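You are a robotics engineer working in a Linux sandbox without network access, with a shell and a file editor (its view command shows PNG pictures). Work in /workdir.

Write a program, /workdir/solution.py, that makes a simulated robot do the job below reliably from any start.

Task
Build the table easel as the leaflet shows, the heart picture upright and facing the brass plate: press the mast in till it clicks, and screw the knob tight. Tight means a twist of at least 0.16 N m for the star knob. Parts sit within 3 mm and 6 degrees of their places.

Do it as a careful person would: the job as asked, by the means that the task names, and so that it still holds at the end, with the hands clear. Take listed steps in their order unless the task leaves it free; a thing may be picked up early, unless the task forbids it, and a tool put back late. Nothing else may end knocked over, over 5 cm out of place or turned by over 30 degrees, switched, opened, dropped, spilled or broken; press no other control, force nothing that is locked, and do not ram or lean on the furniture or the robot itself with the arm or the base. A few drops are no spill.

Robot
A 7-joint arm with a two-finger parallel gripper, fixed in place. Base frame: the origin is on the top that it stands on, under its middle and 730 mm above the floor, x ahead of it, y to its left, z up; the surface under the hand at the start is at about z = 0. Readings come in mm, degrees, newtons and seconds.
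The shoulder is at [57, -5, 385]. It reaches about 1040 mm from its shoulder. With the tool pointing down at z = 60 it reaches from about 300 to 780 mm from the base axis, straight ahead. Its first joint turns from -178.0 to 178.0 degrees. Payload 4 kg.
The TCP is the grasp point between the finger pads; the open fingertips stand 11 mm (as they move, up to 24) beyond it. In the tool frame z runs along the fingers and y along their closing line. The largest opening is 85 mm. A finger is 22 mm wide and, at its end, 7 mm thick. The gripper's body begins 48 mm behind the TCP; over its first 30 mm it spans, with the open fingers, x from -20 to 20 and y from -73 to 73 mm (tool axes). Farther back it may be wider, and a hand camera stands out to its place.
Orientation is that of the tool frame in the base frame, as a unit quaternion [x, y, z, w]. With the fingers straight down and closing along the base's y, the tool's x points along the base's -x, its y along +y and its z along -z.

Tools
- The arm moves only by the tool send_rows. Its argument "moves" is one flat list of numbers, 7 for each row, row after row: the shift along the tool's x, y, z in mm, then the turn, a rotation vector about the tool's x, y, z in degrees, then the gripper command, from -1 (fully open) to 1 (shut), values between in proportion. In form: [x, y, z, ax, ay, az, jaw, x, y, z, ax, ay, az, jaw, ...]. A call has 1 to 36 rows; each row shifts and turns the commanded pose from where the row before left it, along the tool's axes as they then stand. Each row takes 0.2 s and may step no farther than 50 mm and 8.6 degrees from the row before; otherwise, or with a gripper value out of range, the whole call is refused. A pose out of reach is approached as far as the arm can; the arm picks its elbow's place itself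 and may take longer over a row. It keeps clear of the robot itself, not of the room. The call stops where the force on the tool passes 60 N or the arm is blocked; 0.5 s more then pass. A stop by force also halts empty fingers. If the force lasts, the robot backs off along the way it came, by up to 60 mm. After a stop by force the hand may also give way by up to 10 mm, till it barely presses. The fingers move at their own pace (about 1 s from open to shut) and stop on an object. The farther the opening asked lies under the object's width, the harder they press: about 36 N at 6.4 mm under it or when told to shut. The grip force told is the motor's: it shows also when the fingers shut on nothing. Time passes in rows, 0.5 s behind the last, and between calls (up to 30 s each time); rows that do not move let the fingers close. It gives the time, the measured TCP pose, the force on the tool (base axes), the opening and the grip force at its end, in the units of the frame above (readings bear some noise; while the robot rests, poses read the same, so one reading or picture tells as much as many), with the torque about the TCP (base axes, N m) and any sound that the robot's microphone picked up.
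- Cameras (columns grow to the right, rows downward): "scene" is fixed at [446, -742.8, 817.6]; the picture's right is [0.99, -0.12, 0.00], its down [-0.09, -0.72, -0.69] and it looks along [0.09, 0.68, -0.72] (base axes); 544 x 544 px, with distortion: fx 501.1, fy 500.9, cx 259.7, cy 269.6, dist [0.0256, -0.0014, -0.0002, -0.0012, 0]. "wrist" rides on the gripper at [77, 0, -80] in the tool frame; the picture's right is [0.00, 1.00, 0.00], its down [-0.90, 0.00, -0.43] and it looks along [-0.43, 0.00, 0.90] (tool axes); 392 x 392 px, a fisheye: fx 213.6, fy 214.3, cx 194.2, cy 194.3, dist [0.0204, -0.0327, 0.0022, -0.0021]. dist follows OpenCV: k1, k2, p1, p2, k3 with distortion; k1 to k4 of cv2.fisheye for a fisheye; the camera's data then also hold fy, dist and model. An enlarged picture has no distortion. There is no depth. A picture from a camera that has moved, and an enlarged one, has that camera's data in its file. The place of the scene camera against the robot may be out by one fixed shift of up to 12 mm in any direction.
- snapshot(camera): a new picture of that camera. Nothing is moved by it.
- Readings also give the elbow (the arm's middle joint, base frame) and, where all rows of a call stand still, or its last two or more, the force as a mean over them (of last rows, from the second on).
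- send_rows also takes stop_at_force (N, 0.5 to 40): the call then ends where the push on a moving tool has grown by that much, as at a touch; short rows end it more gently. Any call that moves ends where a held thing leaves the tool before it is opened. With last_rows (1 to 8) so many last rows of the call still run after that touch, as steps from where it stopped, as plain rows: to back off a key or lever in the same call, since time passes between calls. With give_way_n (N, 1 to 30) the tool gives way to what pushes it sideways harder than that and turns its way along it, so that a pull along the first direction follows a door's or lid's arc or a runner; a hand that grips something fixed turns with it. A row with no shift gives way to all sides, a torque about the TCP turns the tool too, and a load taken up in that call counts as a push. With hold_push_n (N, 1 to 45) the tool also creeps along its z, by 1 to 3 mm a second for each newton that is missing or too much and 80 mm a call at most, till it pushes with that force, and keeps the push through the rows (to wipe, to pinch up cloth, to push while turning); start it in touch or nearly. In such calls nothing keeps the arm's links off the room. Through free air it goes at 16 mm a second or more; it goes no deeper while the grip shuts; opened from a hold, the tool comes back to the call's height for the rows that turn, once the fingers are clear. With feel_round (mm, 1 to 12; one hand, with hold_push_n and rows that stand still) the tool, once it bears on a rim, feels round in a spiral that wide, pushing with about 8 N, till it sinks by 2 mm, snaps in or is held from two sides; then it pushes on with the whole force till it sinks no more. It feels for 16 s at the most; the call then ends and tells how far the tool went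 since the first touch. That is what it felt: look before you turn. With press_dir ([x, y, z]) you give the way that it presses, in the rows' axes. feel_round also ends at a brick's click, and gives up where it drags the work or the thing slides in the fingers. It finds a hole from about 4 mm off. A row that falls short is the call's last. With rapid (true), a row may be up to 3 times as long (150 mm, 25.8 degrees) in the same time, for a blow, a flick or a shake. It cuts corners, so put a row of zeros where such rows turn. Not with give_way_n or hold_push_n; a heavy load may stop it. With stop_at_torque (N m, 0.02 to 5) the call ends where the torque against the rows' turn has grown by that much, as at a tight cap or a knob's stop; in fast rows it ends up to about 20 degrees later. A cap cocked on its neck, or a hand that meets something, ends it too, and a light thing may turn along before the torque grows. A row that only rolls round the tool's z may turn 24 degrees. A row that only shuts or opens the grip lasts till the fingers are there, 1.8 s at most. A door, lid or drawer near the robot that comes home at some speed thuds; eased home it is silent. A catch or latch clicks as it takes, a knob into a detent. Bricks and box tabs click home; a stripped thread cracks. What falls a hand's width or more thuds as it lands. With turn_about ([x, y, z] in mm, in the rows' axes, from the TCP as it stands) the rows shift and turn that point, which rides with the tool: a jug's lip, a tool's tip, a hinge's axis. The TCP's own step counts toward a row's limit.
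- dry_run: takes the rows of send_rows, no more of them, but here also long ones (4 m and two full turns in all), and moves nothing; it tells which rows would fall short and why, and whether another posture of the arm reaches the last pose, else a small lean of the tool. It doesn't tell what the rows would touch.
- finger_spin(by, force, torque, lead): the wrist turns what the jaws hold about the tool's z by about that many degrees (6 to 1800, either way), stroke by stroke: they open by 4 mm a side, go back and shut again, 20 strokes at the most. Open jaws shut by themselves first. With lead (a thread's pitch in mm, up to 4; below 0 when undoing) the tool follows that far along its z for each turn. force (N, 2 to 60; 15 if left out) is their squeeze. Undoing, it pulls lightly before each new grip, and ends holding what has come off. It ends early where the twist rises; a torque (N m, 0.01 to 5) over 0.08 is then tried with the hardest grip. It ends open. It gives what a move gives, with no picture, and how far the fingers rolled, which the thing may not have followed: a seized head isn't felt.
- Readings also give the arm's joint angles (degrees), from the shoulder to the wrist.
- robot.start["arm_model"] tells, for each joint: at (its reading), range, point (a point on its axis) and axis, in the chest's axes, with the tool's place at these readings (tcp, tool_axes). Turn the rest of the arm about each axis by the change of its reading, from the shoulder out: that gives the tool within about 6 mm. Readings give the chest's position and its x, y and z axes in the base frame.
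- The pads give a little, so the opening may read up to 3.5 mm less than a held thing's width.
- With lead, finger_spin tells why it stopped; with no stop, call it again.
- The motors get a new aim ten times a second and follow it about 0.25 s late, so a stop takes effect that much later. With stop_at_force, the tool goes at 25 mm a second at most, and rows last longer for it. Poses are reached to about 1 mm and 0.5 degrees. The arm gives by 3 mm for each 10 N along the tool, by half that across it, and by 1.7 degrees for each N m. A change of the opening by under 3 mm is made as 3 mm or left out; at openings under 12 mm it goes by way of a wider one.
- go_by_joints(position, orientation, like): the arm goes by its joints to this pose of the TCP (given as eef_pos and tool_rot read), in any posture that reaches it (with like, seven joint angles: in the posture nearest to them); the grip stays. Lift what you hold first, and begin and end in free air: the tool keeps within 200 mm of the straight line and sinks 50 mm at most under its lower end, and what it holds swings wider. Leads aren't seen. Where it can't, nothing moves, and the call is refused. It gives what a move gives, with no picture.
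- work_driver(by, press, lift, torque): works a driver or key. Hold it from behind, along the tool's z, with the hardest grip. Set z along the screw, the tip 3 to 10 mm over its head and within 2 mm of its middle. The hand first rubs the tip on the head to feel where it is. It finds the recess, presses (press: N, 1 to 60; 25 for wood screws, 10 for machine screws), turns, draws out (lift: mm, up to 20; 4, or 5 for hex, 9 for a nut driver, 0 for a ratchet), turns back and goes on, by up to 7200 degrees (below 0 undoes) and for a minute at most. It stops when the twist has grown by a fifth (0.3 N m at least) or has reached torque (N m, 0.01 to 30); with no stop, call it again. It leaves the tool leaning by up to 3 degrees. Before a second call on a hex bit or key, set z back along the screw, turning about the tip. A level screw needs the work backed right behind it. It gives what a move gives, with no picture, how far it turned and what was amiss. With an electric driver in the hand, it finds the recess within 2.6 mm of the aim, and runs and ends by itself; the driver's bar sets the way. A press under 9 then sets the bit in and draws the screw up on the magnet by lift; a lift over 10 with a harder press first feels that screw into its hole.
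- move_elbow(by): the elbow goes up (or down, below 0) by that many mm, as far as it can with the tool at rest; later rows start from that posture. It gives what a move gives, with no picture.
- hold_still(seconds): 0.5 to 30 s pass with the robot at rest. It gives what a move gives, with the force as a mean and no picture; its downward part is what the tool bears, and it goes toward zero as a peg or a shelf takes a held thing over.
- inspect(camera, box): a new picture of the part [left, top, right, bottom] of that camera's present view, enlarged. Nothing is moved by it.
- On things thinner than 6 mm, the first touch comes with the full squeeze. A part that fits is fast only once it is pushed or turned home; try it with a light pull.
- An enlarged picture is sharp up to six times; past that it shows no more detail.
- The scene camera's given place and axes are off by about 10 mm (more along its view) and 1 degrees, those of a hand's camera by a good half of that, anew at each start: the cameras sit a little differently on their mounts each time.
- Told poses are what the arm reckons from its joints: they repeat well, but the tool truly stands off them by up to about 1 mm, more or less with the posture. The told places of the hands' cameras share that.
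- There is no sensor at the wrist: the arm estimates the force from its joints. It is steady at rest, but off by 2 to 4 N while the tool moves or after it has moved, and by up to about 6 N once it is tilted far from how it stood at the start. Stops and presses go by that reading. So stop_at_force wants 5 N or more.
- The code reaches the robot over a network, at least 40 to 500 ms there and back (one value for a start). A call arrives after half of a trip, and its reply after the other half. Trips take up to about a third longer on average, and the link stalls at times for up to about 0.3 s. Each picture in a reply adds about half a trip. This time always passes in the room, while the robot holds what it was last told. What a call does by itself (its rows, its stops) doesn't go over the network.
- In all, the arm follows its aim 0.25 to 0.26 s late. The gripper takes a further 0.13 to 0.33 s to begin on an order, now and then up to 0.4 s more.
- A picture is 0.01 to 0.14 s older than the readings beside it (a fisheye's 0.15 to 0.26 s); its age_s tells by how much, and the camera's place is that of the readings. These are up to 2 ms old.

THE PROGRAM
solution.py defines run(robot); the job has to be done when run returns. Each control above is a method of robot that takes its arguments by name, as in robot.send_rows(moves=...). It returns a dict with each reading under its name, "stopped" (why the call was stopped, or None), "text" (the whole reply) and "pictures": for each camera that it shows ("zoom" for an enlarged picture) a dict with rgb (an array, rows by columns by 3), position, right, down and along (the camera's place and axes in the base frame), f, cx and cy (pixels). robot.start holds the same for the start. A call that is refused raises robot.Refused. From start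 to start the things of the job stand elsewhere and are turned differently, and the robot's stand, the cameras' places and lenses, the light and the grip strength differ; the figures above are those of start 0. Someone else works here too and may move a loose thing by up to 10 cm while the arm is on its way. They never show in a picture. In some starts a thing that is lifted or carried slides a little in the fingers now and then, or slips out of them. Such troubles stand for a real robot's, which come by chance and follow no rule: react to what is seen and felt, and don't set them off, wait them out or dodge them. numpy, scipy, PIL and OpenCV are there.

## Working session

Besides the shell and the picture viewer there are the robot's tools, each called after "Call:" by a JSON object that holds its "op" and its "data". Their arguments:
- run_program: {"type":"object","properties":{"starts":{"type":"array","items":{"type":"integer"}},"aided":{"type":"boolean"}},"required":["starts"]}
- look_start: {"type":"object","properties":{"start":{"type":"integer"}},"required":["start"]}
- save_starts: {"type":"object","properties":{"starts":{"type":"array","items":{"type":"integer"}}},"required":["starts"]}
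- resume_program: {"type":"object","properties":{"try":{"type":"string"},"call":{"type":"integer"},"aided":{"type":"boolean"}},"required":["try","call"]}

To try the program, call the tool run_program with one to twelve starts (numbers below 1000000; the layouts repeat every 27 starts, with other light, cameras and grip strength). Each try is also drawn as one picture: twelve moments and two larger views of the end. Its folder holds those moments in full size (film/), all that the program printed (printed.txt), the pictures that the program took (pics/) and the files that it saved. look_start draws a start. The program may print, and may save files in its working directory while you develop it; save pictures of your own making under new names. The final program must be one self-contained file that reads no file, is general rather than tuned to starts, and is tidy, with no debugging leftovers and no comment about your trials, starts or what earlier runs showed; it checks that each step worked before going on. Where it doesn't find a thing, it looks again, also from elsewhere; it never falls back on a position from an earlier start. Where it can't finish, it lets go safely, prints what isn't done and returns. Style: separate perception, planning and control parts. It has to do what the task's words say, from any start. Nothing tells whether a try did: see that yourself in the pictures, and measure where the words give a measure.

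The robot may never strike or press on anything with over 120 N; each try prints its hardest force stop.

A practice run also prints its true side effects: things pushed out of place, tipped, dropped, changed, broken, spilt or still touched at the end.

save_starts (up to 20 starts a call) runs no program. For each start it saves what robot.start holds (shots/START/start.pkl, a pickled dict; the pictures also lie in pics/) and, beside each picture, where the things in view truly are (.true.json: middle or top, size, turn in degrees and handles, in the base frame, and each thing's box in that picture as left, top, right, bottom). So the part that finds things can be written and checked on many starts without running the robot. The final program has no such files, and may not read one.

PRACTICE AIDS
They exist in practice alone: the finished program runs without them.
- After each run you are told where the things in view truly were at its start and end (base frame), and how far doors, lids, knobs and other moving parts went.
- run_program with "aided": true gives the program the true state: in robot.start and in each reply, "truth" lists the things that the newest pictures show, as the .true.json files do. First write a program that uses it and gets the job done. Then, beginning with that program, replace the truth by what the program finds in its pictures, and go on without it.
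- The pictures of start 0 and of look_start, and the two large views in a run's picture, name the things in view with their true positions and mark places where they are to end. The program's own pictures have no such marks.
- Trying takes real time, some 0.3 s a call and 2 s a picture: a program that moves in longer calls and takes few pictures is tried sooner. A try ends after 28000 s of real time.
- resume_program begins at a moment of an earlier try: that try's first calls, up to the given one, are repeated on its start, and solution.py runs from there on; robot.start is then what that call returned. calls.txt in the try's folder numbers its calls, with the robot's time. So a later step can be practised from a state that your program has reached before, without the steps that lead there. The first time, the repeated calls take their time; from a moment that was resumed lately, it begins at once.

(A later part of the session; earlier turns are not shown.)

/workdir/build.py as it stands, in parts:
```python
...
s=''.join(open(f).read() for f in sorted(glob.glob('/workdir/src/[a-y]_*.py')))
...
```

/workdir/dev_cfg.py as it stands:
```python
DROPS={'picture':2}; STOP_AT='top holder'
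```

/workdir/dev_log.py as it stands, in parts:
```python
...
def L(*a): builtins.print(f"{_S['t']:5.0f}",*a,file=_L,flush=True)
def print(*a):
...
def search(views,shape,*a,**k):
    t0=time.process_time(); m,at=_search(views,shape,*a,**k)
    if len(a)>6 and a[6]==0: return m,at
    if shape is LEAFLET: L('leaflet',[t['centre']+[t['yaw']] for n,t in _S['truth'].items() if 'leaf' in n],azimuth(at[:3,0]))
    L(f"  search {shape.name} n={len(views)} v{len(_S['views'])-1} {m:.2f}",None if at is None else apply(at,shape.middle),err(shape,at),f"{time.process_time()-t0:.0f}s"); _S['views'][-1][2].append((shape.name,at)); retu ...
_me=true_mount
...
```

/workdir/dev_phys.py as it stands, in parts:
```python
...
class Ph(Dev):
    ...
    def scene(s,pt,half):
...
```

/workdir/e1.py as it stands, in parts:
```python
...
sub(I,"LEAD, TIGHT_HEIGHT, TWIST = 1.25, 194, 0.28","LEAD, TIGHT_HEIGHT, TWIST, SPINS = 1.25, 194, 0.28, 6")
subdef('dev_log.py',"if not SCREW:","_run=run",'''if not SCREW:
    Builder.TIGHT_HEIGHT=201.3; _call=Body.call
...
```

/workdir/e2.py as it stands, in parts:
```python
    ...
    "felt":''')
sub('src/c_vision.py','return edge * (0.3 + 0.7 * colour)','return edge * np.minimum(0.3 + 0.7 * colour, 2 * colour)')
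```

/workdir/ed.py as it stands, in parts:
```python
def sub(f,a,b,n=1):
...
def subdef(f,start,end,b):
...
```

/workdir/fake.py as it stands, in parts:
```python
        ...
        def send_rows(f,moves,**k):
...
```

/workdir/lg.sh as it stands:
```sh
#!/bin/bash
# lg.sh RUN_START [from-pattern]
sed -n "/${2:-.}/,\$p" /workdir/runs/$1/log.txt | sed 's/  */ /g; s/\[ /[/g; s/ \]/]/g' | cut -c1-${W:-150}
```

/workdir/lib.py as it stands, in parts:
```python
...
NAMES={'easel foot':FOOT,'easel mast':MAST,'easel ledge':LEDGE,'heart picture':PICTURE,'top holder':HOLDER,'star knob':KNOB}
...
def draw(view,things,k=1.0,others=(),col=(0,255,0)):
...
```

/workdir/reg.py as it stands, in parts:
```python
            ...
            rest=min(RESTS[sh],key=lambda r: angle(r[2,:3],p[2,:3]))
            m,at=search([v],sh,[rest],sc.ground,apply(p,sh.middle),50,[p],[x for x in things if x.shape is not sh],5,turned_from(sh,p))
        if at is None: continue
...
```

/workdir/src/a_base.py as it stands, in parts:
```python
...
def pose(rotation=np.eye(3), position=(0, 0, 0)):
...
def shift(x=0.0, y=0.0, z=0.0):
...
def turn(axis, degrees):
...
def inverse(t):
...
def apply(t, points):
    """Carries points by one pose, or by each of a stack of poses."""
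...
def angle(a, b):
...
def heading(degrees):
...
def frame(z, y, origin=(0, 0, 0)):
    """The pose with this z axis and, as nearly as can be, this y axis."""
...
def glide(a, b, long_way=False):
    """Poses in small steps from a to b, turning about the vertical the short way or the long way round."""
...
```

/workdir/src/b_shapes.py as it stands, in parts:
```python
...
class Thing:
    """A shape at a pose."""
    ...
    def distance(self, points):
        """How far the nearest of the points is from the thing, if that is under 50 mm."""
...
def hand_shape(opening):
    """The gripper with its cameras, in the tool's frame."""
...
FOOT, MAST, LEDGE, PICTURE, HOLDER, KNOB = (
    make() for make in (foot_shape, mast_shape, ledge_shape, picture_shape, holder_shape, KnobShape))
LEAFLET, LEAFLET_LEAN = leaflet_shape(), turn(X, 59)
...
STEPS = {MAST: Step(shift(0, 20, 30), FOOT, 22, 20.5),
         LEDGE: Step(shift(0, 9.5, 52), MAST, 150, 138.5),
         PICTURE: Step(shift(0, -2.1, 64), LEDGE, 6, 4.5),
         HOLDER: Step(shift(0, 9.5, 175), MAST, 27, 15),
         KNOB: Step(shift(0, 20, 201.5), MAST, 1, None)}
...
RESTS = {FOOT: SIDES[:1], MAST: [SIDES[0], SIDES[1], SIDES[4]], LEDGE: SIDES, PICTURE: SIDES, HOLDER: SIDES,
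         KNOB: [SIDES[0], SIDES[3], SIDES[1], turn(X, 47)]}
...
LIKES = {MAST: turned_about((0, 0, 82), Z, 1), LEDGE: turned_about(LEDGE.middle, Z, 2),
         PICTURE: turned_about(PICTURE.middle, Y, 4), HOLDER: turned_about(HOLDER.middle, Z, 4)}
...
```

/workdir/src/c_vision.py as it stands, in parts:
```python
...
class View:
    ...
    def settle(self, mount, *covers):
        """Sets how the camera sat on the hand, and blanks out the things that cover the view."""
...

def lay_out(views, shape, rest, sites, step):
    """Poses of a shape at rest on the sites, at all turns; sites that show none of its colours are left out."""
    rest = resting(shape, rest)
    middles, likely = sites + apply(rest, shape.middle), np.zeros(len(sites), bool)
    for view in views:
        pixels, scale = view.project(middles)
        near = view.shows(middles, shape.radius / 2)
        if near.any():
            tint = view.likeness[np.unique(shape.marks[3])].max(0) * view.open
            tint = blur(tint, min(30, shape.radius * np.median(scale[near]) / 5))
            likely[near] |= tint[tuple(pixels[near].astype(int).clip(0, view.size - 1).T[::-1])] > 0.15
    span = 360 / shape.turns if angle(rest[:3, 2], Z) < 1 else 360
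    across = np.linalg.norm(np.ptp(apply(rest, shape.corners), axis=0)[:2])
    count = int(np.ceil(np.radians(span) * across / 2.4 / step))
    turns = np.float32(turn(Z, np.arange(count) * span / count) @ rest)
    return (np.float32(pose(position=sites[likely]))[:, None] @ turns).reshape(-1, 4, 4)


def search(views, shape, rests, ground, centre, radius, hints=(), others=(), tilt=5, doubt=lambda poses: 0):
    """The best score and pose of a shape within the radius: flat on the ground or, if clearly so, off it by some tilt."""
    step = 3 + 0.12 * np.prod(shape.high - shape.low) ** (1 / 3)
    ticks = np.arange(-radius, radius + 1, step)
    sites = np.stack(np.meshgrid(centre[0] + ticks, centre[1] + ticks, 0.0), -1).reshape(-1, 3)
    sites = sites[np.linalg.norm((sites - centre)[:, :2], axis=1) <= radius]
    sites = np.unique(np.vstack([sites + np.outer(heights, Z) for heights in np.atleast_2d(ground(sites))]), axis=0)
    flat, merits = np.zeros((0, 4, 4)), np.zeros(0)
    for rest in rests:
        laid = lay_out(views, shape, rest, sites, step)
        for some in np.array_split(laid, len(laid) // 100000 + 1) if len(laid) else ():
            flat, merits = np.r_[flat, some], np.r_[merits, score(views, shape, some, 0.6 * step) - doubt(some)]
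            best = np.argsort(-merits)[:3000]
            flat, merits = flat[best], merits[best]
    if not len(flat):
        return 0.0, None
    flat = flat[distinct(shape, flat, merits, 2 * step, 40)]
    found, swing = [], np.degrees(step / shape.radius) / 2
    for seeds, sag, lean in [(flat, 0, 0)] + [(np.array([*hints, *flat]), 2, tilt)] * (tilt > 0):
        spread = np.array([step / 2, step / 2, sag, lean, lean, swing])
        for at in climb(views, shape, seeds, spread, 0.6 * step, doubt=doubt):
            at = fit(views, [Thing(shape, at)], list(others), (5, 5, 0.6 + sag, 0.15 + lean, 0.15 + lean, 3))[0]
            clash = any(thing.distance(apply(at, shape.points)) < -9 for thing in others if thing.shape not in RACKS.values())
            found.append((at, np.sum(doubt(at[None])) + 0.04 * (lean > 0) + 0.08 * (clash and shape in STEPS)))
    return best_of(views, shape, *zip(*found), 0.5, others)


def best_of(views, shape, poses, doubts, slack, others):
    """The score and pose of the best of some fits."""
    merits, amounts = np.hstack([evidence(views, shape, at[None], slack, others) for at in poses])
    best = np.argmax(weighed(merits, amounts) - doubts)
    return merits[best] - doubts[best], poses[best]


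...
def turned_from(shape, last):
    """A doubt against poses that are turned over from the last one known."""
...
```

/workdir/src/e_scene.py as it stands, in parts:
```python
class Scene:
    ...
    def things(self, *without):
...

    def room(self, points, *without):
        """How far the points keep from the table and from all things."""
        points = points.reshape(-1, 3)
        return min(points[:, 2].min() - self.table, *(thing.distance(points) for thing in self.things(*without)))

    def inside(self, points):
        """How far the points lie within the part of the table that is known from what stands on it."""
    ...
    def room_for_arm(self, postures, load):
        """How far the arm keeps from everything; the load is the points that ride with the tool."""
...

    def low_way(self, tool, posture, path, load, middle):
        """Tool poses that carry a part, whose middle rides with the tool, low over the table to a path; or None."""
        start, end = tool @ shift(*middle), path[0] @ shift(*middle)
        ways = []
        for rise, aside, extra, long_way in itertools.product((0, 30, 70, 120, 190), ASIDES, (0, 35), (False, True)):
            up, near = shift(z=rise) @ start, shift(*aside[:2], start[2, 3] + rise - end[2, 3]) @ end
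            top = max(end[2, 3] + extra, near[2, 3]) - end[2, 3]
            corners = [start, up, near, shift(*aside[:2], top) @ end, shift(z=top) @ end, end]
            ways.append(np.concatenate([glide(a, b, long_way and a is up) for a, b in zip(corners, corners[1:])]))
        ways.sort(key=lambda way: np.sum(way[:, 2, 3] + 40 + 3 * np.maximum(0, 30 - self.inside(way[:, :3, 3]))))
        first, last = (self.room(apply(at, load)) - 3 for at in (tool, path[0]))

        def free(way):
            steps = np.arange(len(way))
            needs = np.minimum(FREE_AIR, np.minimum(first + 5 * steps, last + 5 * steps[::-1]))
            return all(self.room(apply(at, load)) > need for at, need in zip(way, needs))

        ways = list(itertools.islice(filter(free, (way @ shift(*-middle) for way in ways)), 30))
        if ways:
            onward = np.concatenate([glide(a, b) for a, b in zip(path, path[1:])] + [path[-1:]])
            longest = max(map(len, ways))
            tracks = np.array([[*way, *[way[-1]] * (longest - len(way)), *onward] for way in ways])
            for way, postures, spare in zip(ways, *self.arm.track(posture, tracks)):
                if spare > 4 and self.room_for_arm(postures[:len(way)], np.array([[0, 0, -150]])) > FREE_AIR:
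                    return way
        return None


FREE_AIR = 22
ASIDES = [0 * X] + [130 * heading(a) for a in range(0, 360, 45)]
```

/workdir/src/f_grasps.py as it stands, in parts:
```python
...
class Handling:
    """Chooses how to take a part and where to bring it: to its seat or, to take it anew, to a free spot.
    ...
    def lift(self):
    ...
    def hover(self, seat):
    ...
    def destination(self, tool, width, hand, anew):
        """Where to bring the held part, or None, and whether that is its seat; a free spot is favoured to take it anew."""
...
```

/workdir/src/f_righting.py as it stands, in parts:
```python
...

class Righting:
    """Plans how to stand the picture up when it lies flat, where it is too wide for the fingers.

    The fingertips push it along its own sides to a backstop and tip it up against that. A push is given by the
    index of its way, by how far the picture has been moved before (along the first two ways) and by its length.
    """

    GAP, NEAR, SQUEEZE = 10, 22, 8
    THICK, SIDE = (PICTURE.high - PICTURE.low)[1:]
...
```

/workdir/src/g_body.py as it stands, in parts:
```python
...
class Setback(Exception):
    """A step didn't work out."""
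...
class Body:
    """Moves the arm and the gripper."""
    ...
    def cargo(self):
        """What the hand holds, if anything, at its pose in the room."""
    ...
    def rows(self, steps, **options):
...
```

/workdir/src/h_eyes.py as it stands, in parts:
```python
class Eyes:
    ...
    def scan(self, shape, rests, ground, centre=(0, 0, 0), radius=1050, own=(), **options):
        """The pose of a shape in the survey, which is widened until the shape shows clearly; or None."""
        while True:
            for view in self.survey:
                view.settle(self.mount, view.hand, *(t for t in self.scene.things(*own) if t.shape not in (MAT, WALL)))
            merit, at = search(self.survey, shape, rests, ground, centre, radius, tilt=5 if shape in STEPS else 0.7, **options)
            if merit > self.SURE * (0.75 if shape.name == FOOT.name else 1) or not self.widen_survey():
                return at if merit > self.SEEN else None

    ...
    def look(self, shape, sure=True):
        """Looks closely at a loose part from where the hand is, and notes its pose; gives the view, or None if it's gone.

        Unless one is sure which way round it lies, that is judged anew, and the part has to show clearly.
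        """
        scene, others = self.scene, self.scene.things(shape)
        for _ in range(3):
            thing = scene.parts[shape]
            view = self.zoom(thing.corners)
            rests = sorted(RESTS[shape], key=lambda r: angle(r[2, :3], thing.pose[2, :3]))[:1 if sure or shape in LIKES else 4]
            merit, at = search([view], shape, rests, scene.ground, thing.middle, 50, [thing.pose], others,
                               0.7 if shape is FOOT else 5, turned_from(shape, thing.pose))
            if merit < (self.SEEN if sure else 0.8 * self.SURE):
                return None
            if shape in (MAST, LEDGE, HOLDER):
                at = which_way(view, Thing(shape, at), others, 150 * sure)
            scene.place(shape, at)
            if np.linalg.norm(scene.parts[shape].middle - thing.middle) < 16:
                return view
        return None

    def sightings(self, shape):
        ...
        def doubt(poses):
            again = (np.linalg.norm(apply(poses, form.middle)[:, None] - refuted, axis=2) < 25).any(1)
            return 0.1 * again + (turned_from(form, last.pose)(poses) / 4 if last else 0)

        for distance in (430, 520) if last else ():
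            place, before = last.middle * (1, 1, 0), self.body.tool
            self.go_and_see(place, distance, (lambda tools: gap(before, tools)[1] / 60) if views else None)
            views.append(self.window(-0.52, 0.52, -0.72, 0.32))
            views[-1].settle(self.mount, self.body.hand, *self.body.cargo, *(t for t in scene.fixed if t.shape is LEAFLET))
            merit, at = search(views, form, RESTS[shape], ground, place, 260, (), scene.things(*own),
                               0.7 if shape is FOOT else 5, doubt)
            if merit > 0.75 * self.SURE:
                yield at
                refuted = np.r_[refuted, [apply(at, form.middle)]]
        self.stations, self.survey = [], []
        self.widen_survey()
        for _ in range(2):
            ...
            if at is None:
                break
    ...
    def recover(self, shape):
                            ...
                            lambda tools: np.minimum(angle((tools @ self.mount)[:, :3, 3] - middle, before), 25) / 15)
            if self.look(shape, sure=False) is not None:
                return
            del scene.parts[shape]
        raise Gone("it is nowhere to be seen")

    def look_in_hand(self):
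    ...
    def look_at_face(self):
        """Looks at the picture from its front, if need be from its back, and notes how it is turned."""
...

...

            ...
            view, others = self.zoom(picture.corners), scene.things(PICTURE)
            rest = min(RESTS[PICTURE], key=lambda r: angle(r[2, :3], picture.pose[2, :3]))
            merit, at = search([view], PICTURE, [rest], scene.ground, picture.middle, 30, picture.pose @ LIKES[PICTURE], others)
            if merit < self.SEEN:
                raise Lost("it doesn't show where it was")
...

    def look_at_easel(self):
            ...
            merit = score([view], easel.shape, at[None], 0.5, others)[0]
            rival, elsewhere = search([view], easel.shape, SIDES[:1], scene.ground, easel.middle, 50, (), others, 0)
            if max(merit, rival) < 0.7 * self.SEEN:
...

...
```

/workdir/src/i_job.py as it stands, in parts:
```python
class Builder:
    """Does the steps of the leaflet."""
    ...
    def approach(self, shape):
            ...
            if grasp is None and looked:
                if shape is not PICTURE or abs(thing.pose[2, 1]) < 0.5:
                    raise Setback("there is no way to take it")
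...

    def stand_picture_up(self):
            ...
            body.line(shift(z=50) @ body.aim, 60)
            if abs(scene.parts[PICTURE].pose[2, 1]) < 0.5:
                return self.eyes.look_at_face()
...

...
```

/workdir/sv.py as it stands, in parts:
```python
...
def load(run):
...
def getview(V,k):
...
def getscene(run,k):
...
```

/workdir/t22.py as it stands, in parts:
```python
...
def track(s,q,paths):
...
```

```bash
cd /workdir && export OMP_NUM_THREADS=1 OPENBLAS_NUM_THREADS=1 && cat > t23.py <<'E'
from sv import *
for a in sys.argv[1:]:
    run,name=a.split(':'); V=load(run)
    k=next(k for k,v in enumerate(V) if v[1][4] and name in v[1][4][0][0])
    sc,tool,w,(c,)=getscene(run,k); held=Thing(c.shape,inverse(tool)@c.pose); t=inverse(held.pose)
    H=Handling(sc,c.shape); goal,final=H.destination(t,w,tool,False)
    path=H.path(goal,t,H.hover(goal) if final else H.lift(),H.twist*final)[::-1]
    load_=np.vstack([hand_shape(round(w)).points,apply(held.pose,c.shape.points)])
    def who(at):
        p=apply(at,load_); d={t.shape.name:t.distance(p) for t in sc.things()}; n=min(d,key=d.get); return f"{n[:5]} {d[n]:.0f}"
    print(a,'start up',[who(shift(z=z)@tool) for z in (0,25,50,75,120)])
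    print('   end up',[who(shift(z=z)@path[0]) for z in (0,25,50,75,120)])
    print('   end aside',[who(shift(*50*heading(z))@path[0]) for z in range(0,360,45)])
E
python3 t23.py 024_start63:ledge 024_start68:ledge 024_start68:pict 024_start47:pict 024_start48:ledge
```

```text
024_start63:ledge start up ['pedes 13', 'pedes 13', 'pedes 13', 'pedes 16', 'pedes 46']
   end up ['top h 41', 'pedes 50', 'pedes 50', 'pedes 50', 'pedes 50']
   end aside ['pictu 24', 'pedes 50', 'leafl 47', 'leafl 31', 'leafl 39', 'mast 24', 'top h 13', 'top h 13']
024_start68:ledge start up ['pedes 20', 'pedes 20', 'pedes 20', 'pedes 23', 'pedes 50']
   end up ['mast 23', 'mast 47', 'pedes 50', 'pedes 50', 'pedes 50']
   end aside ['mast 23', 'mast 22', 'mast 22', 'mast 35', 'mast 37', 'mast 23', 'mast 22', 'mast 22']
024_start68:pict start up ['rails 19', 'rails 44', 'pedes 50', 'pedes 50', 'pedes 50']
   end up ['mast 7', 'mast 8', 'mast 8', 'mast 8', 'mast 16']
   end aside ['mast 9', 'mast -4', 'ledge 22', 'ledge 31', 'mast 28', 'mast 7', 'mast -5', 'mast -2']
024_start47:pict start up ['rails 19', 'rails 44', 'pedes 50', 'pedes 50', 'pedes 50']
   end up ['mast 7', 'mast 7', 'mast 8', 'mast 8', 'mast 16']
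   end aside ['mast 12', 'mast -3', 'mast 9', 'ledge 26', 'mast 32', 'mast 15', 'mast -6', 'mast -7']
024_start48:ledge start up ['mast 18', 'mast 19', 'mast 19', 'mast 23', 'mast 31']
   end up ['mast 23', 'mast 47', 'pedes 50', 'pedes 50', 'pedes 50']
   end aside ['mast 31', 'mast 38', 'mast 26', 'mast 23', 'mast 22', 'mast 24', 'mast 21', 'mast 21']
```

```bash
cd /workdir && export OMP_NUM_THREADS=1 OPENBLAS_NUM_THREADS=1 && python3 - <<'E'
from ed import *
subdef('src/e_scene.py','    def low_way(','FREE_AIR = 22','''    def low_ways(self, start, end, long_way):
        """Series of poses for a part's middle from the start to the end; those that stay low and over the table first."""
        ways = []
        for rise, aside, extra in itertools.product((0, 30, 70, 120, 190), ASIDES, (0, 35)):
            up, near = shift(z=rise) @ start, shift(*aside[:2], start[2, 3] + rise - end[2, 3]) @ end
            top = max(end[2, 3] + extra, near[2, 3]) - end[2, 3]
            corners = [start, up, near, shift(*aside[:2], top) @ end, shift(z=top) @ end, end]
            ways.append(np.concatenate([glide(a, b, long_way and a is up) for a, b in zip(corners, corners[1:])]))
        return sorted(ways, key=lambda way: np.sum(way[:, 2, 3] + 3 * np.maximum(0, 30 - self.inside(way[:, :3, 3]))))

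    def low_way(self, tool, posture, path, load, middle):
        """Tool poses that carry a part, whose middle rides with the tool, low over the table to a path; or None."""
        first, last = (self.room(apply(at, load)) - 3 for at in (tool, path[0]))
        onward = np.concatenate([glide(a, b) for a, b in zip(path, path[1:])] + [path[-1:]])

        def free(way):
            growth = 4 * np.maximum(0, np.arange(len(way)) - 3)
            needs = np.minimum(FREE_AIR - 4, np.minimum(first + growth, last + growth[::-1]))
            return all(self.room(apply(at, load)) > need for at, need in zip(way, needs))

        for long_way in (False, True):
            ways = self.low_ways(tool @ shift(*middle), path[0] @ shift(*middle), long_way)
            ways = list(itertools.islice(filter(free, (way @ shift(*-middle) for way in ways)), 20))
            longest = max(map(len, ways), default=0)
            tracks = np.array([[*way, *[way[-1]] * (longest - len(way)), *onward] for way in ways])
            for way, postures, spare in zip(ways, *self.arm.track(posture, tracks)) if ways else ():
                if spare > 3 and self.room_for_arm(postures[:len(way)], np.array([[0, 0, -150]])) > FREE_AIR:
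                    return way
        return None


''')
sub('src/c_vision.py','''def best_of(''','''def leanings(shape):
    """All the ways that a part may lean, about 20 degrees apart."""
    ups = [turn(Z, a)[:3, :3] @ turn(Y, e)[:3, 2] for e in range(0, 181, 18)
           for a in np.arange(0, 360 / shape.turns, 90 / max(0.25, np.ceil(4 * np.sin(np.radians(e)) - 1e-6)))]
    return [inverse(frame(up, up + (0.3, 1, 0.1))) for up in ups]


def search_fallen(views, shape, ground, centre, radius, hints=(), others=(), doubt=lambda poses: 0):
    """The best score and pose of a part that lies in any way or leans on something."""
    merit, at = search(views, shape, RESTS[shape], ground, centre, radius, hints, others, 5, doubt)
    if merit > 0.42:
        return merit, at
    hints = [*hints] + [at] * (at is not None)
    rival = search(views, shape, leanings(shape), ground, centre, radius, hints, others, 8, doubt, exact=False)
    return max((merit, at), rival, key=lambda found: found[0])


def best_of(''')
sub('src/c_vision.py','''def search(views, shape, rests, ground, centre, radius, hints=(), others=(), tilt=5, doubt=lambda poses: 0):
    """The best score and pose of a shape within the radius: flat on the ground or, if clearly so, off it by some tilt."""''','''def search(views, shape, rests, ground, centre, radius, hints=(), others=(), tilt=5, doubt=lambda poses: 0, exact=True):
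    """The best score and pose of a shape within the radius: exactly at one of the rests, or clearly off it by some tilt."""''')
sub('src/c_vision.py','''[(flat, 0, 0)] + [(np''','''[(flat, 0, 0)] * exact + [(np''')
E
cat > t24.py <<'E'
from sv import *
# run:shape:views  -> fallen search
for a in sys.argv[1:]:
    run,name,ks=a.split(':'); V=load(run); ks=list(map(int,ks.split(','))); sh=next(s for s in STEPS if name in s.name)
    sc=getscene(run,ks[0])[0]; sc.parts.pop(sh,None); t=next(t for n,t in V[ks[-1]][1][5][1].items() if NAMES.get(n) is sh)
    views=[getview(V,k)[0] for k in ks]; lf=[x for x in sc.fixed if x.shape is LEAFLET]
    def doubt(poses):
        l=apply(inverse(lf[0].pose),apply(poses,sh.middle)); return 0.2*((l[:,2]<0)&(abs(l[:,0])<210))
    for n in range(1,len(ks)+1):
        t0=time.process_time(); m,at=search_fallen(views[:n],sh,sc.levels,np.array(t['centre'])*(1,1,0)+(30,20,0),260,(),sc.things(),doubt)
        print(a,n,round(m,2),apply(at,sh.middle)-t['centre'],angle(at[:3,2],Z).round(1),t['tilt'],round(time.process_time()-t0),flush=True)
    cv2.imwrite('v/sv.png',np.hstack([draw(v,[Thing(sh,at)],640/v.size) for v in views]))
print(len(leanings(LEDGE)),len(leanings(MAST)),len(leanings(KNOB)))
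E
(python3 t22.py 024_start63:ledge 024_start67:mast 024_start67:pict 024_start68:ledge 024_start68:pict 024_start47:pict 024_start47:holder 024_start48:ledge | grep from > /tmp/o1 &); python3 t24.py 024_start63:ledge:21,22; cat /tmp/o1 | cut -c1-40,150-
```

```text
024_start63:ledge:21,22 1 0.43 [-0.12  0.91  1.27] 55.7 55 37
024_start63:ledge:21,22 2 0.43 [0.1  0.68 0.83] 55.3 55 82
122 62 25
024_start63:ledge from [206. -66.  49.] OK
024_start67:mast from [ 483. -163.  135.] OK
024_start67:pict from [868. 211. 106.] tK
024_start68:ledge from [ 207. -163.   50
024_start68:pict from [768. 170. 108.] tK
024_start47:pict from [751. 208. 107.] t
024_start47:holder from [657. 332.  47.] OK
024_start48:ledge from [370.  -5.  48.] 
```

View /workdir/v/sv.png

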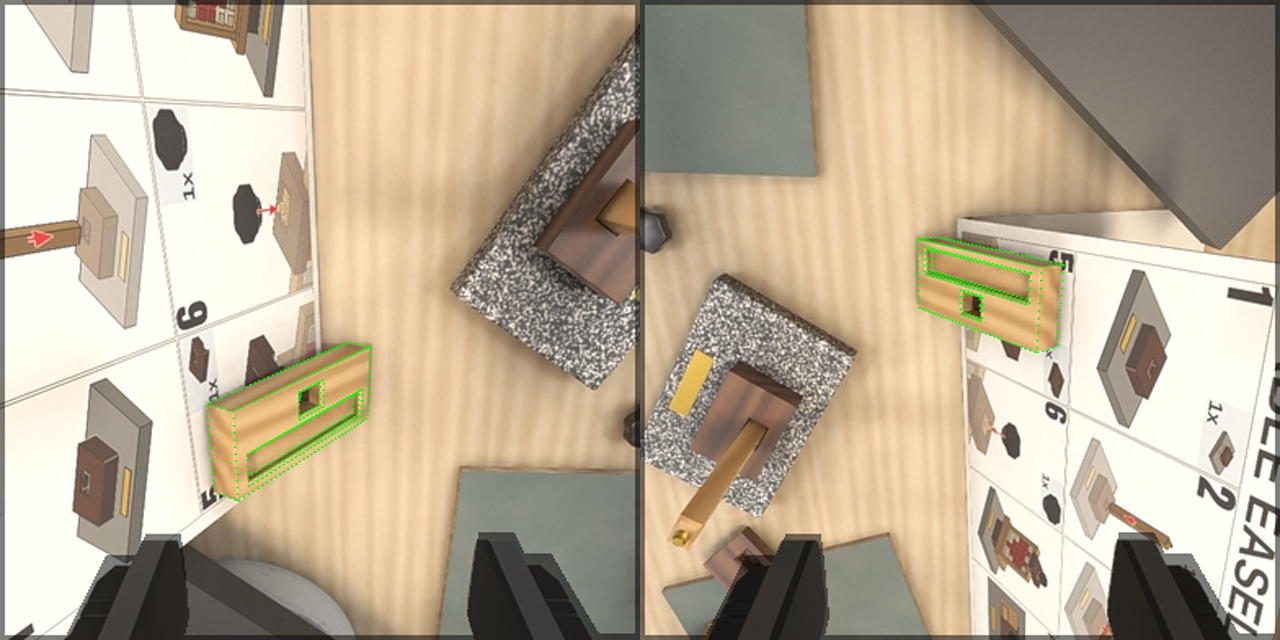

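```bash
cd /workdir && export OMP_NUM_THREADS=1 OPENBLAS_NUM_THREADS=1 && awk '{print $1,$NF}' /tmp/o1 | tr '\n' ' '; python3 - <<'E'
from ed import *
sub('src/h_eyes.py','''            rests = sorted(RESTS[shape], key=lambda r: angle(r[2, :3], thing.pose[2, :3]))[:1 if sure or shape in LIKES else 4]
            merit, at = search([view], shape, rests, scene.ground, thing.middle, 50, [thing.pose], others,
                               0.7 if shape is FOOT else 5, turned_from(shape, thing.pose))
''','''            where, doubt = (thing.middle, 50, [thing.pose], others), turned_from(shape, thing.pose)
            if sure:
                merit, at = search([view], shape, [nearest_rest(thing)], scene.ground, *where, doubt=doubt)
            else:
                merit, at = search_fallen([view], shape, scene.levels, *where, lambda poses: doubt(poses) / 4)
''')
sub('src/h_eyes.py','''            rest = min(RESTS[PICTURE], key=lambda r: angle(r[2, :3], picture.pose[2, :3]))
            merit, at = search([view], PICTURE, [rest], scene.ground, picture.middle, 30, picture.pose @ LIKES[PICTURE], others)
''','''            hints = picture.pose @ LIKES[PICTURE]
            merit, at = search([view], PICTURE, [nearest_rest(picture)], scene.ground, picture.middle, 30, hints, others)
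''')
sub('src/c_vision.py','''def lay_out(''','''def nearest_rest(thing):
    return min(RESTS[thing.shape], key=lambda rest: angle(rest[2, :3], thing.pose[2, :3]))


def lay_out(''')
sub('src/c_vision.py','''def search(views, shape, rests, ground, centre, radius, hints=(), others=(), tilt=5, doubt=lambda poses: 0, exact=True):
    """The best score and pose of a shape within the radius: exactly at one of the rests, or clearly off it by some tilt."""
''','''def search(views, shape, rests, ground, centre, radius, hints=(), others=(), doubt=lambda poses: 0, tilt=None):
    """The best score and pose of a shape within the radius: at one of the rests or, if clearly so, off it by some tilt."""
    tilt = (5 if shape in STEPS else 0.7) if tilt is None else tilt
''')
sub('src/c_vision.py','[(flat, 0, 0)] * exact + [(np','[(flat, 0, 0)] * (tilt <= 5) + [(np')
sub('src/c_vision.py','hints, others, 5, doubt)','hints, others, doubt)')
sub('src/c_vision.py','hints, others, 8, doubt, exact=False)','hints, others, doubt, 8)')
sub('src/h_eyes.py','radius, tilt=5 if shape in STEPS else 0.7, **options)','radius, **options)')
sub('src/h_eyes.py','easel.middle, 50, (), others, 0)','easel.middle, 50, (), others, tilt=0)')
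sub('src/h_eyes.py','''            again = (np.linalg.norm(apply(poses, form.middle)[:, None] - refuted, axis=2) < 25).any(1)
            return 0.1 * again + (turned_from(form, last.pose)(poses) / 4 if last else 0)
''','''            middles = apply(poses, form.middle)
            again = (np.linalg.norm(middles[:, None] - refuted, axis=2) < 25).any(1)
            return 0.1 * again + 0.2 * scene.behind_leaflet(middles) + (turned_from(form, last.pose)(poses) / 4 if last else 0)
''')
sub('src/h_eyes.py','''            views[-1].settle(self.mount, self.body.hand, *self.body.cargo, *(t for t in scene.fixed if t.shape is LEAFLET))
            merit, at = search(views, form, RESTS[shape], ground, place, 260, (), scene.things(*own),
                               0.7 if shape is FOOT else 5, doubt)
''','''            views[-1].settle(self.mount, self.body.hand, *self.body.cargo)
            where = ground, place, 260, (), scene.things(*own), doubt
            merit, at = search(views, form, RESTS[FOOT], *where) if shape is FOOT else search_fallen(views, form, *where)
''')
sub('src/h_eyes.py','''            if self.look(shape, sure=False) is not None:
                return
''','''            if self.look(shape, sure=False) is not None:
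                if shape is PICTURE and not lies_flat(scene.parts[shape]):
                    self.look_at_face()
                return
''')
sub('src/e_scene.py','''    def room(self, points''','''    def behind_leaflet(self, points):
        local = [apply(inverse(thing.pose), points) for thing in self.fixed if thing.shape is LEAFLET]
        return np.any([(p[:, 2] < 0) & (np.abs(p[:, 0]) < LEAFLET.high[0]) for p in local], 0)

    def room(self, points''')
sub('src/f_righting.py','''class Righting:''','''def lies_flat(picture):
    return abs(picture.pose[2, 1]) > 0.7


class Righting:''')
sub('src/i_job.py','abs(thing.pose[2, 1]) < 0.5','not lies_flat(thing)')
sub('src/i_job.py','abs(scene.parts[PICTURE].pose[2, 1]) < 0.5','not lies_flat(scene.parts[PICTURE])')
sub('dev_log.py',"    if len(a)>6 and a[6]==0: return m,at","    if k.get('tilt')==0: return m,at")
sub('dev_log.py','''n={len(views)} v''','''n={len(views)}{'L' if len(a[0])>9 else ''} v''')
sub('reg.py',',5,turned_from(sh,p))',',turned_from(sh,p))')
E
cat > dev_drop.py <<'E'
# ---- development: lets go of parts on the way, to exercise the recovery ----
_D={'rng':None,'left':None,'on':False}
def _due(s):
    if _D['rng'] is None: _D['rng']=np.random.default_rng(int(s.robot.start['pictures']['scene']['rgb'].sum())); _D['left']=dict(DROPS)
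    if s.held and _D['on'] and _D['left'].get(s.held.shape.name,0)>0:
        _D['left'][s.held.shape.name]-=1; return True
def _drop(s,f):
    L('DROP',s.held.shape.name,round(f,2),s.cargo[0].middle)
    s.robot.send_rows(moves=[0.]*6+[1-2*min(85,s.held_width+10)/85]); s.rows([np.zeros(6)])
_swing=Body.swing
def swing(s,posture,splits=2):
    if _due(s):
        f=_D['rng'].uniform(0.05,1); _swing(s,s.posture+f*(posture-s.posture)); _drop(s,f)
    return _swing(s,posture,splits)
Body.swing=swing
_fo=Body.follow
def follow(s,path,**k):
    if len(path)>9 and _due(s):
        f=_D['rng'].uniform(0,1); _fo(s,path[:1+int(f*len(path))]); _drop(s,f)
    return _fo(s,path,**k)
Body.follow=follow
_tr=Body.travel
def travel(s,path):
    _D['on']=True
    try: return _tr(s,path)
    finally: _D['on']=False
Body.travel=travel
_mount=Builder.mount
def mount(s,shape):
    if shape.name==globals().get('STOP_AT'): raise Setback('stop')
    return _mount(s,shape)
Builder.mount=mount
E
echo "DROPS={'mast':2,'ledge':3}; STOP_AT='picture'; CAP=1500" > dev_cfg.py; python3 build.py dev_noscrew.py dev_cfg.py dev_drop.py dev_log.py
```

```text
024_start63:ledge OK 024_start67:mast OK 024_start67:pict OK 024_start68:ledge OK 024_start68:pict OK 024_start47:pict OK 024_start47:holder OK 024_start48:ledge OK 2267 lines
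```

Call:
{"op": "run_program", "data": {"starts": [51,52,53,54,55,56], "aided": true}}

```text
start 51: the program ran to its end; ended at 208 s after 99 calls; force stops 0; side effects: none; picture: runs/025_start51/film.png
truly, at the start (base frame, mm): easel foot middle [527.0, -15.0, 26.0], turned -166.0 degrees; easel ledge middle [707.0, -251.0, 18.0], turned -59.0 degrees; heart picture middle [381.0, 299.0, 68.0], turned 140.0 degrees; top holder middle [380.0, 147.0, 18.0], turned 160.0 degrees; easel mast middle [751.0, -163.0, 95.0], turned 130.0 degrees; star knob middle [844.0, -229.0, 20.0], turned -71.0 degrees; picture board middle [314.0, 251.0, 15.0], turned 140.0 degrees; easel leaflet middle [274.0, -219.0, 133.0], turned 127.0 degrees
truly, at the end (base frame, mm): easel foot middle [527.0, -15.0, 26.0], turned -166.0 degrees; easel ledge middle [707.0, -251.0, 18.0], turned -59.0 degrees; heart picture middle [381.0, 299.0, 68.0], turned 140.0 degrees; top holder middle [380.0, 147.0, 18.0], turned 160.0 degrees; easel mast middle [521.0, -191.0, 18.0], turned 130.0 degrees; star knob middle [844.0, -229.0, 20.0], turned -71.0 degrees; mast board middle [713.0, -235.0, 17.0], turned 130.0 degrees; easel leaflet middle [274.0, -219.0, 133.0], turned 127.0 degrees
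130s The mast: it slipped out of the fingers.
171s The mast: it slipped out of the fingers.
184s The mast: there is no way to take it.
188s The mast: there is no way to take it.
191s The mast: there is no way to take it.
194s The mast: there is no way to take it.
197s The mast: there is no way to take it.
200s The mast: there is no way to take it.
203s The mast: there is no way to take it.
206s The mast: there is no way to take it.
206s Giving up: the mast could not be fitted. Not done: mast, ledge, picture, top holder, star knob.

start 52: the program ran to its end; ended at 184 s after 86 calls; force stops 0; side effects: none; picture: runs/025_start52/film.png
truly, at the start (base frame, mm): easel foot middle [521.0, -38.0, 26.0], turned 54.0 degrees; easel ledge middle [322.0, -169.0, 18.0], turned 82.0 degrees; heart picture middle [727.0, 144.0, 68.0], turned 58.0 degrees; top holder middle [698.0, 29.0, 15.0], turned -26.0 degrees; easel mast middle [354.0, -276.0, 95.0], turned 43.0 degrees; star knob middle [482.0, -193.0, 11.0], turned -13.0 degrees; mast board middle [280.0, -242.0, 17.0], turned 43.0 degrees
truly, at the end (base frame, mm): easel foot middle [521.0, -38.0, 26.0], turned 54.0 degrees; easel ledge middle [322.0, -169.0, 18.0], turned 82.0 degrees; heart picture middle [727.0, 144.0, 68.0], turned 58.0 degrees; top holder middle [698.0, 29.0, 15.0], turned -26.0 degrees; easel mast middle [382.0, -20.0, 11.0], turned 159.0 degrees; star knob middle [482.0, -193.0, 11.0], turned -13.0 degrees; mast board middle [280.0, -242.0, 17.0], turned 43.0 degrees; easel leaflet middle [306.0, 255.0, 133.0], turned 49.0 degrees; picture board middle [670.0, 203.0, 15.0], turned 58.0 degrees
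140s The mast: it slipped out of the fingers.
155s The mast: there is no way to take it.
159s The mast: there is no way to take it.
162s The mast: there is no way to take it.
165s The mast: there is no way to take it.
168s The mast: there is no way to take it.
172s The mast: there is no way to take it.
175s The mast: there is no way to take it.
178s The mast: there is no way to take it.
182s The mast: there is no way to take it.
182s Giving up: the mast could not be fitted. Not done: mast, ledge, picture, top holder, star knob.

start 53: the program ran to its end; ended at 673 s after 174 calls; force stops 0; side effects: none; picture: runs/025_start53/film.png
truly, at the start (base frame, mm): easel foot middle [610.0, 25.0, 26.0], turned 98.0 degrees; easel ledge middle [377.0, -181.0, 18.0], turned 133.0 degrees; heart picture middle [793.0, 178.0, 68.0], turned 39.0 degrees; top holder middle [708.0, 265.0, 18.0], turned -125.0 degrees; easel mast middle [441.0, -152.0, 95.0], turned 52.0 degrees; star knob middle [336.0, 1.0, 20.0], turned 172.0 degrees; mast board middle [363.0, -129.0, 17.0], turned 52.0 degrees
truly, at the end (base frame, mm): easel foot middle [610.0, 25.0, 26.0], turned 98.0 degrees; easel ledge middle [377.0, -181.0, 18.0], turned 133.0 degrees; heart picture middle [793.0, 178.0, 68.0], turned 39.0 degrees; top holder middle [708.0, 265.0, 18.0], turned -125.0 degrees; easel mast middle [444.0, -155.0, 95.0], turned 52.0 degrees; star knob middle [336.0, 1.0, 20.0], turned 172.0 degrees
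128s The mast: it slipped out of the fingers.
389s The mast: it is nowhere to be seen.
530s The mast: it is nowhere to be seen.
640s The mast: it is nowhere to be seen.
640s Giving up: the mast could not be fitted. Not done: mast, ledge, picture, top holder, star knob.

start 54: the program ran to its end; ended at 174 s after 75 calls; force stops 0; side effects: none; picture: runs/025_start54/film.png
truly, at the start (base frame, mm): easel foot middle [472.0, -79.0, 26.0], turned -122.0 degrees; easel ledge middle [200.0, -223.0, 18.0], turned -166.0 degrees; heart picture middle [749.0, 106.0, 68.0], turned 40.0 degrees; top holder middle [624.0, 92.0, 18.0], turned 37.0 degrees; easel mast middle [333.0, -258.0, 95.0], turned 55.0 degrees; star knob middle [296.0, -329.0, 20.0], turned 1.0 degrees; mast board middle [254.0, -240.0, 17.0], turned 55.0 degrees
truly, at the end (base frame, mm): easel foot middle [472.0, -79.0, 26.0], turned -122.0 degrees; easel ledge middle [200.0, -223.0, 18.0], turned -166.0 degrees; heart picture middle [749.0, 106.0, 68.0], turned 40.0 degrees; top holder middle [624.0, 92.0, 18.0], turned 37.0 degrees; easel mast middle [489.0, -225.0, 7.0], turned -121.0 degrees; star knob middle [296.0, -329.0, 20.0], turned 1.0 degrees; mast board middle [254.0, -240.0, 17.0], turned 55.0 degrees; easel leaflet middle [360.0, 219.0, 133.0], turned 45.0 degrees
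127s The mast: it slipped out of the fingers.
143s The mast: there is no way to take it.
146s The mast: there is no way to take it.
150s The mast: there is no way to take it.
153s The mast: there is no way to take it.
157s The mast: there is no way to take it.
161s The mast: there is no way to take it.
164s The mast: there is no way to take it.
168s The mast: there is no way to take it.
171s The mast: there is no way to take it.
171s Giving up: the mast could not be fitted. Not done: mast, ledge, picture, top holder, star knob.

start 55: the program ran to its end; ended at 214 s after 108 calls; force stops 0; side effects: none; picture: runs/025_start55/film.png
truly, at the start (base frame, mm): easel foot middle [545.0, 129.0, 26.0], turned 71.0 degrees; easel ledge middle [403.0, -26.0, 18.0], turned -165.0 degrees; heart picture middle [804.0, 205.0, 68.0], turned 43.0 degrees; top holder middle [666.0, 300.0, 18.0], turned 66.0 degrees; easel mast middle [437.0, -130.0, 95.0], turned 57.0 degrees; star knob middle [383.0, -231.0, 20.0], turned -169.0 degrees; mast board middle [358.0, -114.0, 17.0], turned 57.0 degrees
truly, at the end (base frame, mm): easel foot middle [545.0, 129.0, 26.0], turned 71.0 degrees; easel ledge middle [403.0, -26.0, 18.0], turned -165.0 degrees; heart picture middle [804.0, 205.0, 68.0], turned 43.0 degrees; top holder middle [666.0, 300.0, 18.0], turned 66.0 degrees; easel mast middle [416.0, 51.0, 26.0], turned -63.0 degrees; star knob middle [383.0, -231.0, 20.0], turned -169.0 degrees; easel leaflet middle [351.0, 283.0, 133.0], turned 36.0 degrees; mast board middle [358.0, -114.0, 17.0], turned 57.0 degrees
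123s The mast: it slipped out of the fingers.
168s The mast: it slipped out of the fingers.
189s The mast: there is no way to take it.
192s The mast: there is no way to take it.
195s The mast: there is no way to take it.
199s The mast: there is no way to take it.
202s The mast: there is no way to take it.
205s The mast: there is no way to take it.
208s The mast: there is no way to take it.
212s The mast: there is no way to take it.
212s Giving up: the mast could not be fitted. Not done: mast, ledge, picture, top holder, star knob.

start 56: the program ran to its end; ended at 727 s after 171 calls; force stops 0; side effects: none; picture: runs/025_start56/film.png
truly, at the start (base frame, mm): easel foot middle [515.0, -12.0, 26.0], turned -83.0 degrees; easel ledge middle [339.0, -138.0, 18.0], turned -54.0 degrees; heart picture middle [748.0, 192.0, 68.0], turned 71.0 degrees; top holder middle [542.0, 235.0, 16.0], turned 21.0 degrees; easel mast middle [328.0, -253.0, 95.0], turned 33.0 degrees; star knob middle [235.0, -224.0, 20.0], turned -70.0 degrees; mast board middle [262.0, -207.0, 17.0], turned 33.0 degrees
truly, at the end (base frame, mm): easel foot middle [515.0, -12.0, 26.0], turned -83.0 degrees; easel ledge middle [339.0, -138.0, 18.0], turned -54.0 degrees; heart picture middle [748.0, 192.0, 68.0], turned 71.0 degrees; top holder middle [542.0, 235.0, 16.0], turned 21.0 degrees; easel mast middle [470.0, -9.0, 112.0], turned 97.0 degrees; star knob middle [235.0, -224.0, 20.0], turned -70.0 degrees; mast board middle [262.0, -207.0, 17.0], turned 33.0 degrees; easel leaflet middle [286.0, 311.0, 133.0], turned 61.0 degrees
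122s The mast: it slipped out of the fingers.
396s The mast: it is nowhere to be seen.
565s The mast: it is nowhere to be seen.
721s The mast: it is nowhere to be seen.
721s Giving up: the mast could not be fitted. Not done: mast, ledge, picture, top holder, star knob.
```

```bash
cd /workdir && export OMP_NUM_THREADS=1 OPENBLAS_NUM_THREADS=1; for s in 51 52 53 54 55 56; do echo == $s; W=140 ./lg.sh 025_start$s "DROP" | grep -E "DROP|search|GRASP|way " | awk '!/GRASP none/ || c++<1' | head -11; done
cat > t25.py <<'E'
# montage of run:view pairs
from sv import *
ims=[]
for a in sys.argv[1:]:
    run,k=a.split(':'); V=load(run); v,things,cargo,fits=getview(V,int(k.rstrip('r')))
    im=draw(v,[] if k.endswith('r') else fits,480/v.size,cargo); cv2.putText(im,a[4:],(5,20),0,.6,(0,0,255),2); ims.append(im)
n=min(4 if len(ims)!=6 else 3,len(ims))
while len(ims)%n: ims.append(ims[0]*0)
cv2.imwrite('v/sv.png',np.vstack([np.hstack(ims[i:i+n]) for i in range(0,len(ims),n)]))
E
```

```text
== 51
 126 DROP mast 0.84 [623.6 -88.3 165.1]
 134 search mast n=1 v19 0.45 [623.7 -88.6 85.5] err [0.7 0.4 -0.5] yaw 0.0 tilt 0.0/0 3s
 146 search mast n=1 v20 0.55 [623.3 -88.5 85.4] err [0.3 0.5 -0.6] yaw 0.3 tilt 0.3/0 1s
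 146 way [223. 158.] 
 146 GRASP mast [0. 0. 132.] lean 0 w22 +32
 152 search mast n=1 v21 0.60 [623.4 -89. 85.5] err [0.4 0. -0.5] yaw -0.2 tilt 0.2/0 1s
 152 way [231. 120.] 
 167 DROP mast 0.51 [578. -62.2 156.3]
 174 search mast n=1 v23 0.53 [514.6 -186.3 10.6] err [-6.4 4.7 -7.4] yaw -74.2 tilt 90.0/86 3s
 181 search mast n=1 v24 0.56 [521.4 -191.2 15.7] err [0.4 -0.2 -2.3] yaw -1.0 tilt 85.4/86 1s
 181 way [509. 465.] 
== 52
 136 DROP mast 0.56 [413.3 -118.3 160.9]
 143 search mast n=1 v22 0.44 [379.8 -28.7 11.3] err [-2.2 -8.7 0.3] yaw 48.7 tilt 90.0/90 4s
 152 search mast n=1 v23 0.55 [381.5 -19.7 11.2] err [-0.5 0.3 0.2] yaw 32.0 tilt 90.0/90 1s
 152 way [484. 470.] 
 152 GRASP none
 155 search mast n=1 v24 0.54 [381.8 -19.3 11.1] err [-0.2 0.7 0.1] yaw 16.2 tilt 90.0/90 1s
 155 way [481. 469.] 
 155 PRINT The mast: there is no way to take it.
 159 search mast n=1 v25 0.54 [381.9 -19.6 11.1] err [-0.1 0.4 0.1] yaw 24.4 tilt 90.0/90 1s
 159 way [482. 468.] 
 159 PRINT The mast: there is no way to take it.
== 53
 123 DROP mast 0.09 [438.5 -152. 162.5]
 132 search mast n=1 v18 0.39 [384.8 -169.3 28.1] err [-59.2 -14.3 -66.9] yaw -8.0 tilt 108.9/4 2s
 132 search mast n=1L v18 0.44 [389.8 -171.9 59.1] err [-54.2 -16.9 -35.9] yaw -9.7 tilt 118.6/4 37s
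 168 search mast n=1 v19 0.40 [379.5 -165.7 32.5] err [-64.5 -10.7 -62.5] yaw -9.2 tilt 88.5/4 1s
 168 search mast n=1L v19 0.38 [367. -150.7 30.7] err [-77. 4.3 -64.3] yaw -9.2 tilt 90.3/4 7s
 168 way [282. 264.] 
 168 search mast n=1 v20 0.38 [399.7 -185.2 28.1] err [-44.3 -30.2 -66.9] yaw -9.2 tilt 90.4/4 1s
 168 search mast n=1L v20 0.39 [399.6 -186.9 32.9] err [-44.4 -31.9 -62.1] yaw -9.2 tilt 87.0/4 6s
 168 way [305. 287.] 
 168 search mast n=1 v21 0.41 [366.6 -152.3 31.1] err [-77.4 2.7 -63.9] yaw -9.8 tilt 95.9/4 1s
 168 search mast n=1L v21 0.33 [371.1 -159.2 32.7] err [-72.9 -4.2 -62.3] yaw -35.6 tilt 79.7/4 7s
== 54
 123 DROP mast 0.5 [407.2 -177.5 183.8]
 130 search mast n=1 v14 0.58 [481.5 -219.8 7.1] err [-7.5 5.2 0.1] yaw 0.6 tilt 90.0/90 3s
 138 search mast n=1 v15 0.59 [482. -221.2 7.5] err [-7. 3.8 0.5] yaw 0.6 tilt 90.0/90 1s
 138 way [523. 528.] FLIP
 138 GRASP none
 143 search mast n=1 v16 0.55 [489. -225.1 6.9] err [-0. -0.1 -0.1] yaw 0.6 tilt 90.0/90 1s
 143 way [505. 485.] 
 143 PRINT The mast: there is no way to take it.
 146 search mast n=1 v17 0.58 [481.7 -221.2 7.4] err [-7.3 3.8 0.4] yaw 0.7 tilt 90.0/90 1s
 146 way [500. 500.] 
 146 PRINT The mast: there is no way to take it.
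== 55
 119 DROP mast 0.27 [435.1 -6.2 135.4]
 127 search mast n=1 v22 0.47 [320.9 17. 20.4] err [-0.1 0. 0.4] yaw 33.1 tilt 90.0/90 1s
 134 search mast n=1 v23 0.49 [321.1 16.4 20.1] err [0.1 -0.6 0.1] yaw -19.0 tilt 90.0/90 1s
 134 way [406. 368.] FLIP
 134 GRASP none
 138 search mast n=1 v24 0.44 [328.2 17.3 20.4] err [7.2 0.3 0.4] yaw -0.3 tilt 84.6/90 1s
 138 way [450. 440.] 
 138 GRASP mast [0. 0. 108.] lean 10 w14 +9
 146 search mast n=1 v25 0.47 [326.5 17.3 24.4] err [5.5 0.3 4.4] yaw 29.7 tilt 89.1/90 1s
 146 way [289. 274.] 
 146 GRASP mast [0. 0. 108.] lean 22 w14 +9
== 56
 118 DROP mast 0.79 [469.9 -9.5 162.3]
 125 search mast n=1 v18 0.32 [361. -138.7 36.4] err [-109. -129.7 -75.6] yaw -64.2 tilt 90.0/0 3s
 125 search mast n=1L v18 0.37 [355.6 -112.5 79.] err [-114.4 -103.5 -33.] yaw -67.3 tilt 118.6/0 71s
 158 search mast n=1 v19 0.31 [308.1 -120.6 30.3] err [-161.9 -111.6 -81.7] yaw -60.6 tilt 90.0/0 1s
 158 search mast n=1L v19 0.39 [325. -140.2 67.3] err [-145. -131.2 -44.7] yaw 54.5 tilt 130.2/0 6s
 158 way [158. 121.] 
 158 search mast n=1 v20 0.43 [336.3 -158.5 30.4] err [-133.7 -149.5 -81.6] yaw -60.5 tilt 90.0/0 1s
 158 way [283. 244.] 
 158 search mast n=1 v21 0.38 [320. -134.8 34.2] err [-150. -125.8 -77.8] yaw -60.3 tilt 88.9/0 1s
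 158 search mast n=1L v21 0.47 [316.9 -127.8 59.3] err [-153.1 -118.8 -52.7] yaw -60.5 tilt 96.5/0 6s
 158 way [345. 338.] 
```

```bash
cd /workdir && export OMP_NUM_THREADS=1 OPENBLAS_NUM_THREADS=1 && python3 t25.py 025_start51:24 025_start52:23 025_start54:15 025_start55:23 025_start53:18 025_start53:19 025_start56:18 025_start56:20
```

```text
(no output)
```

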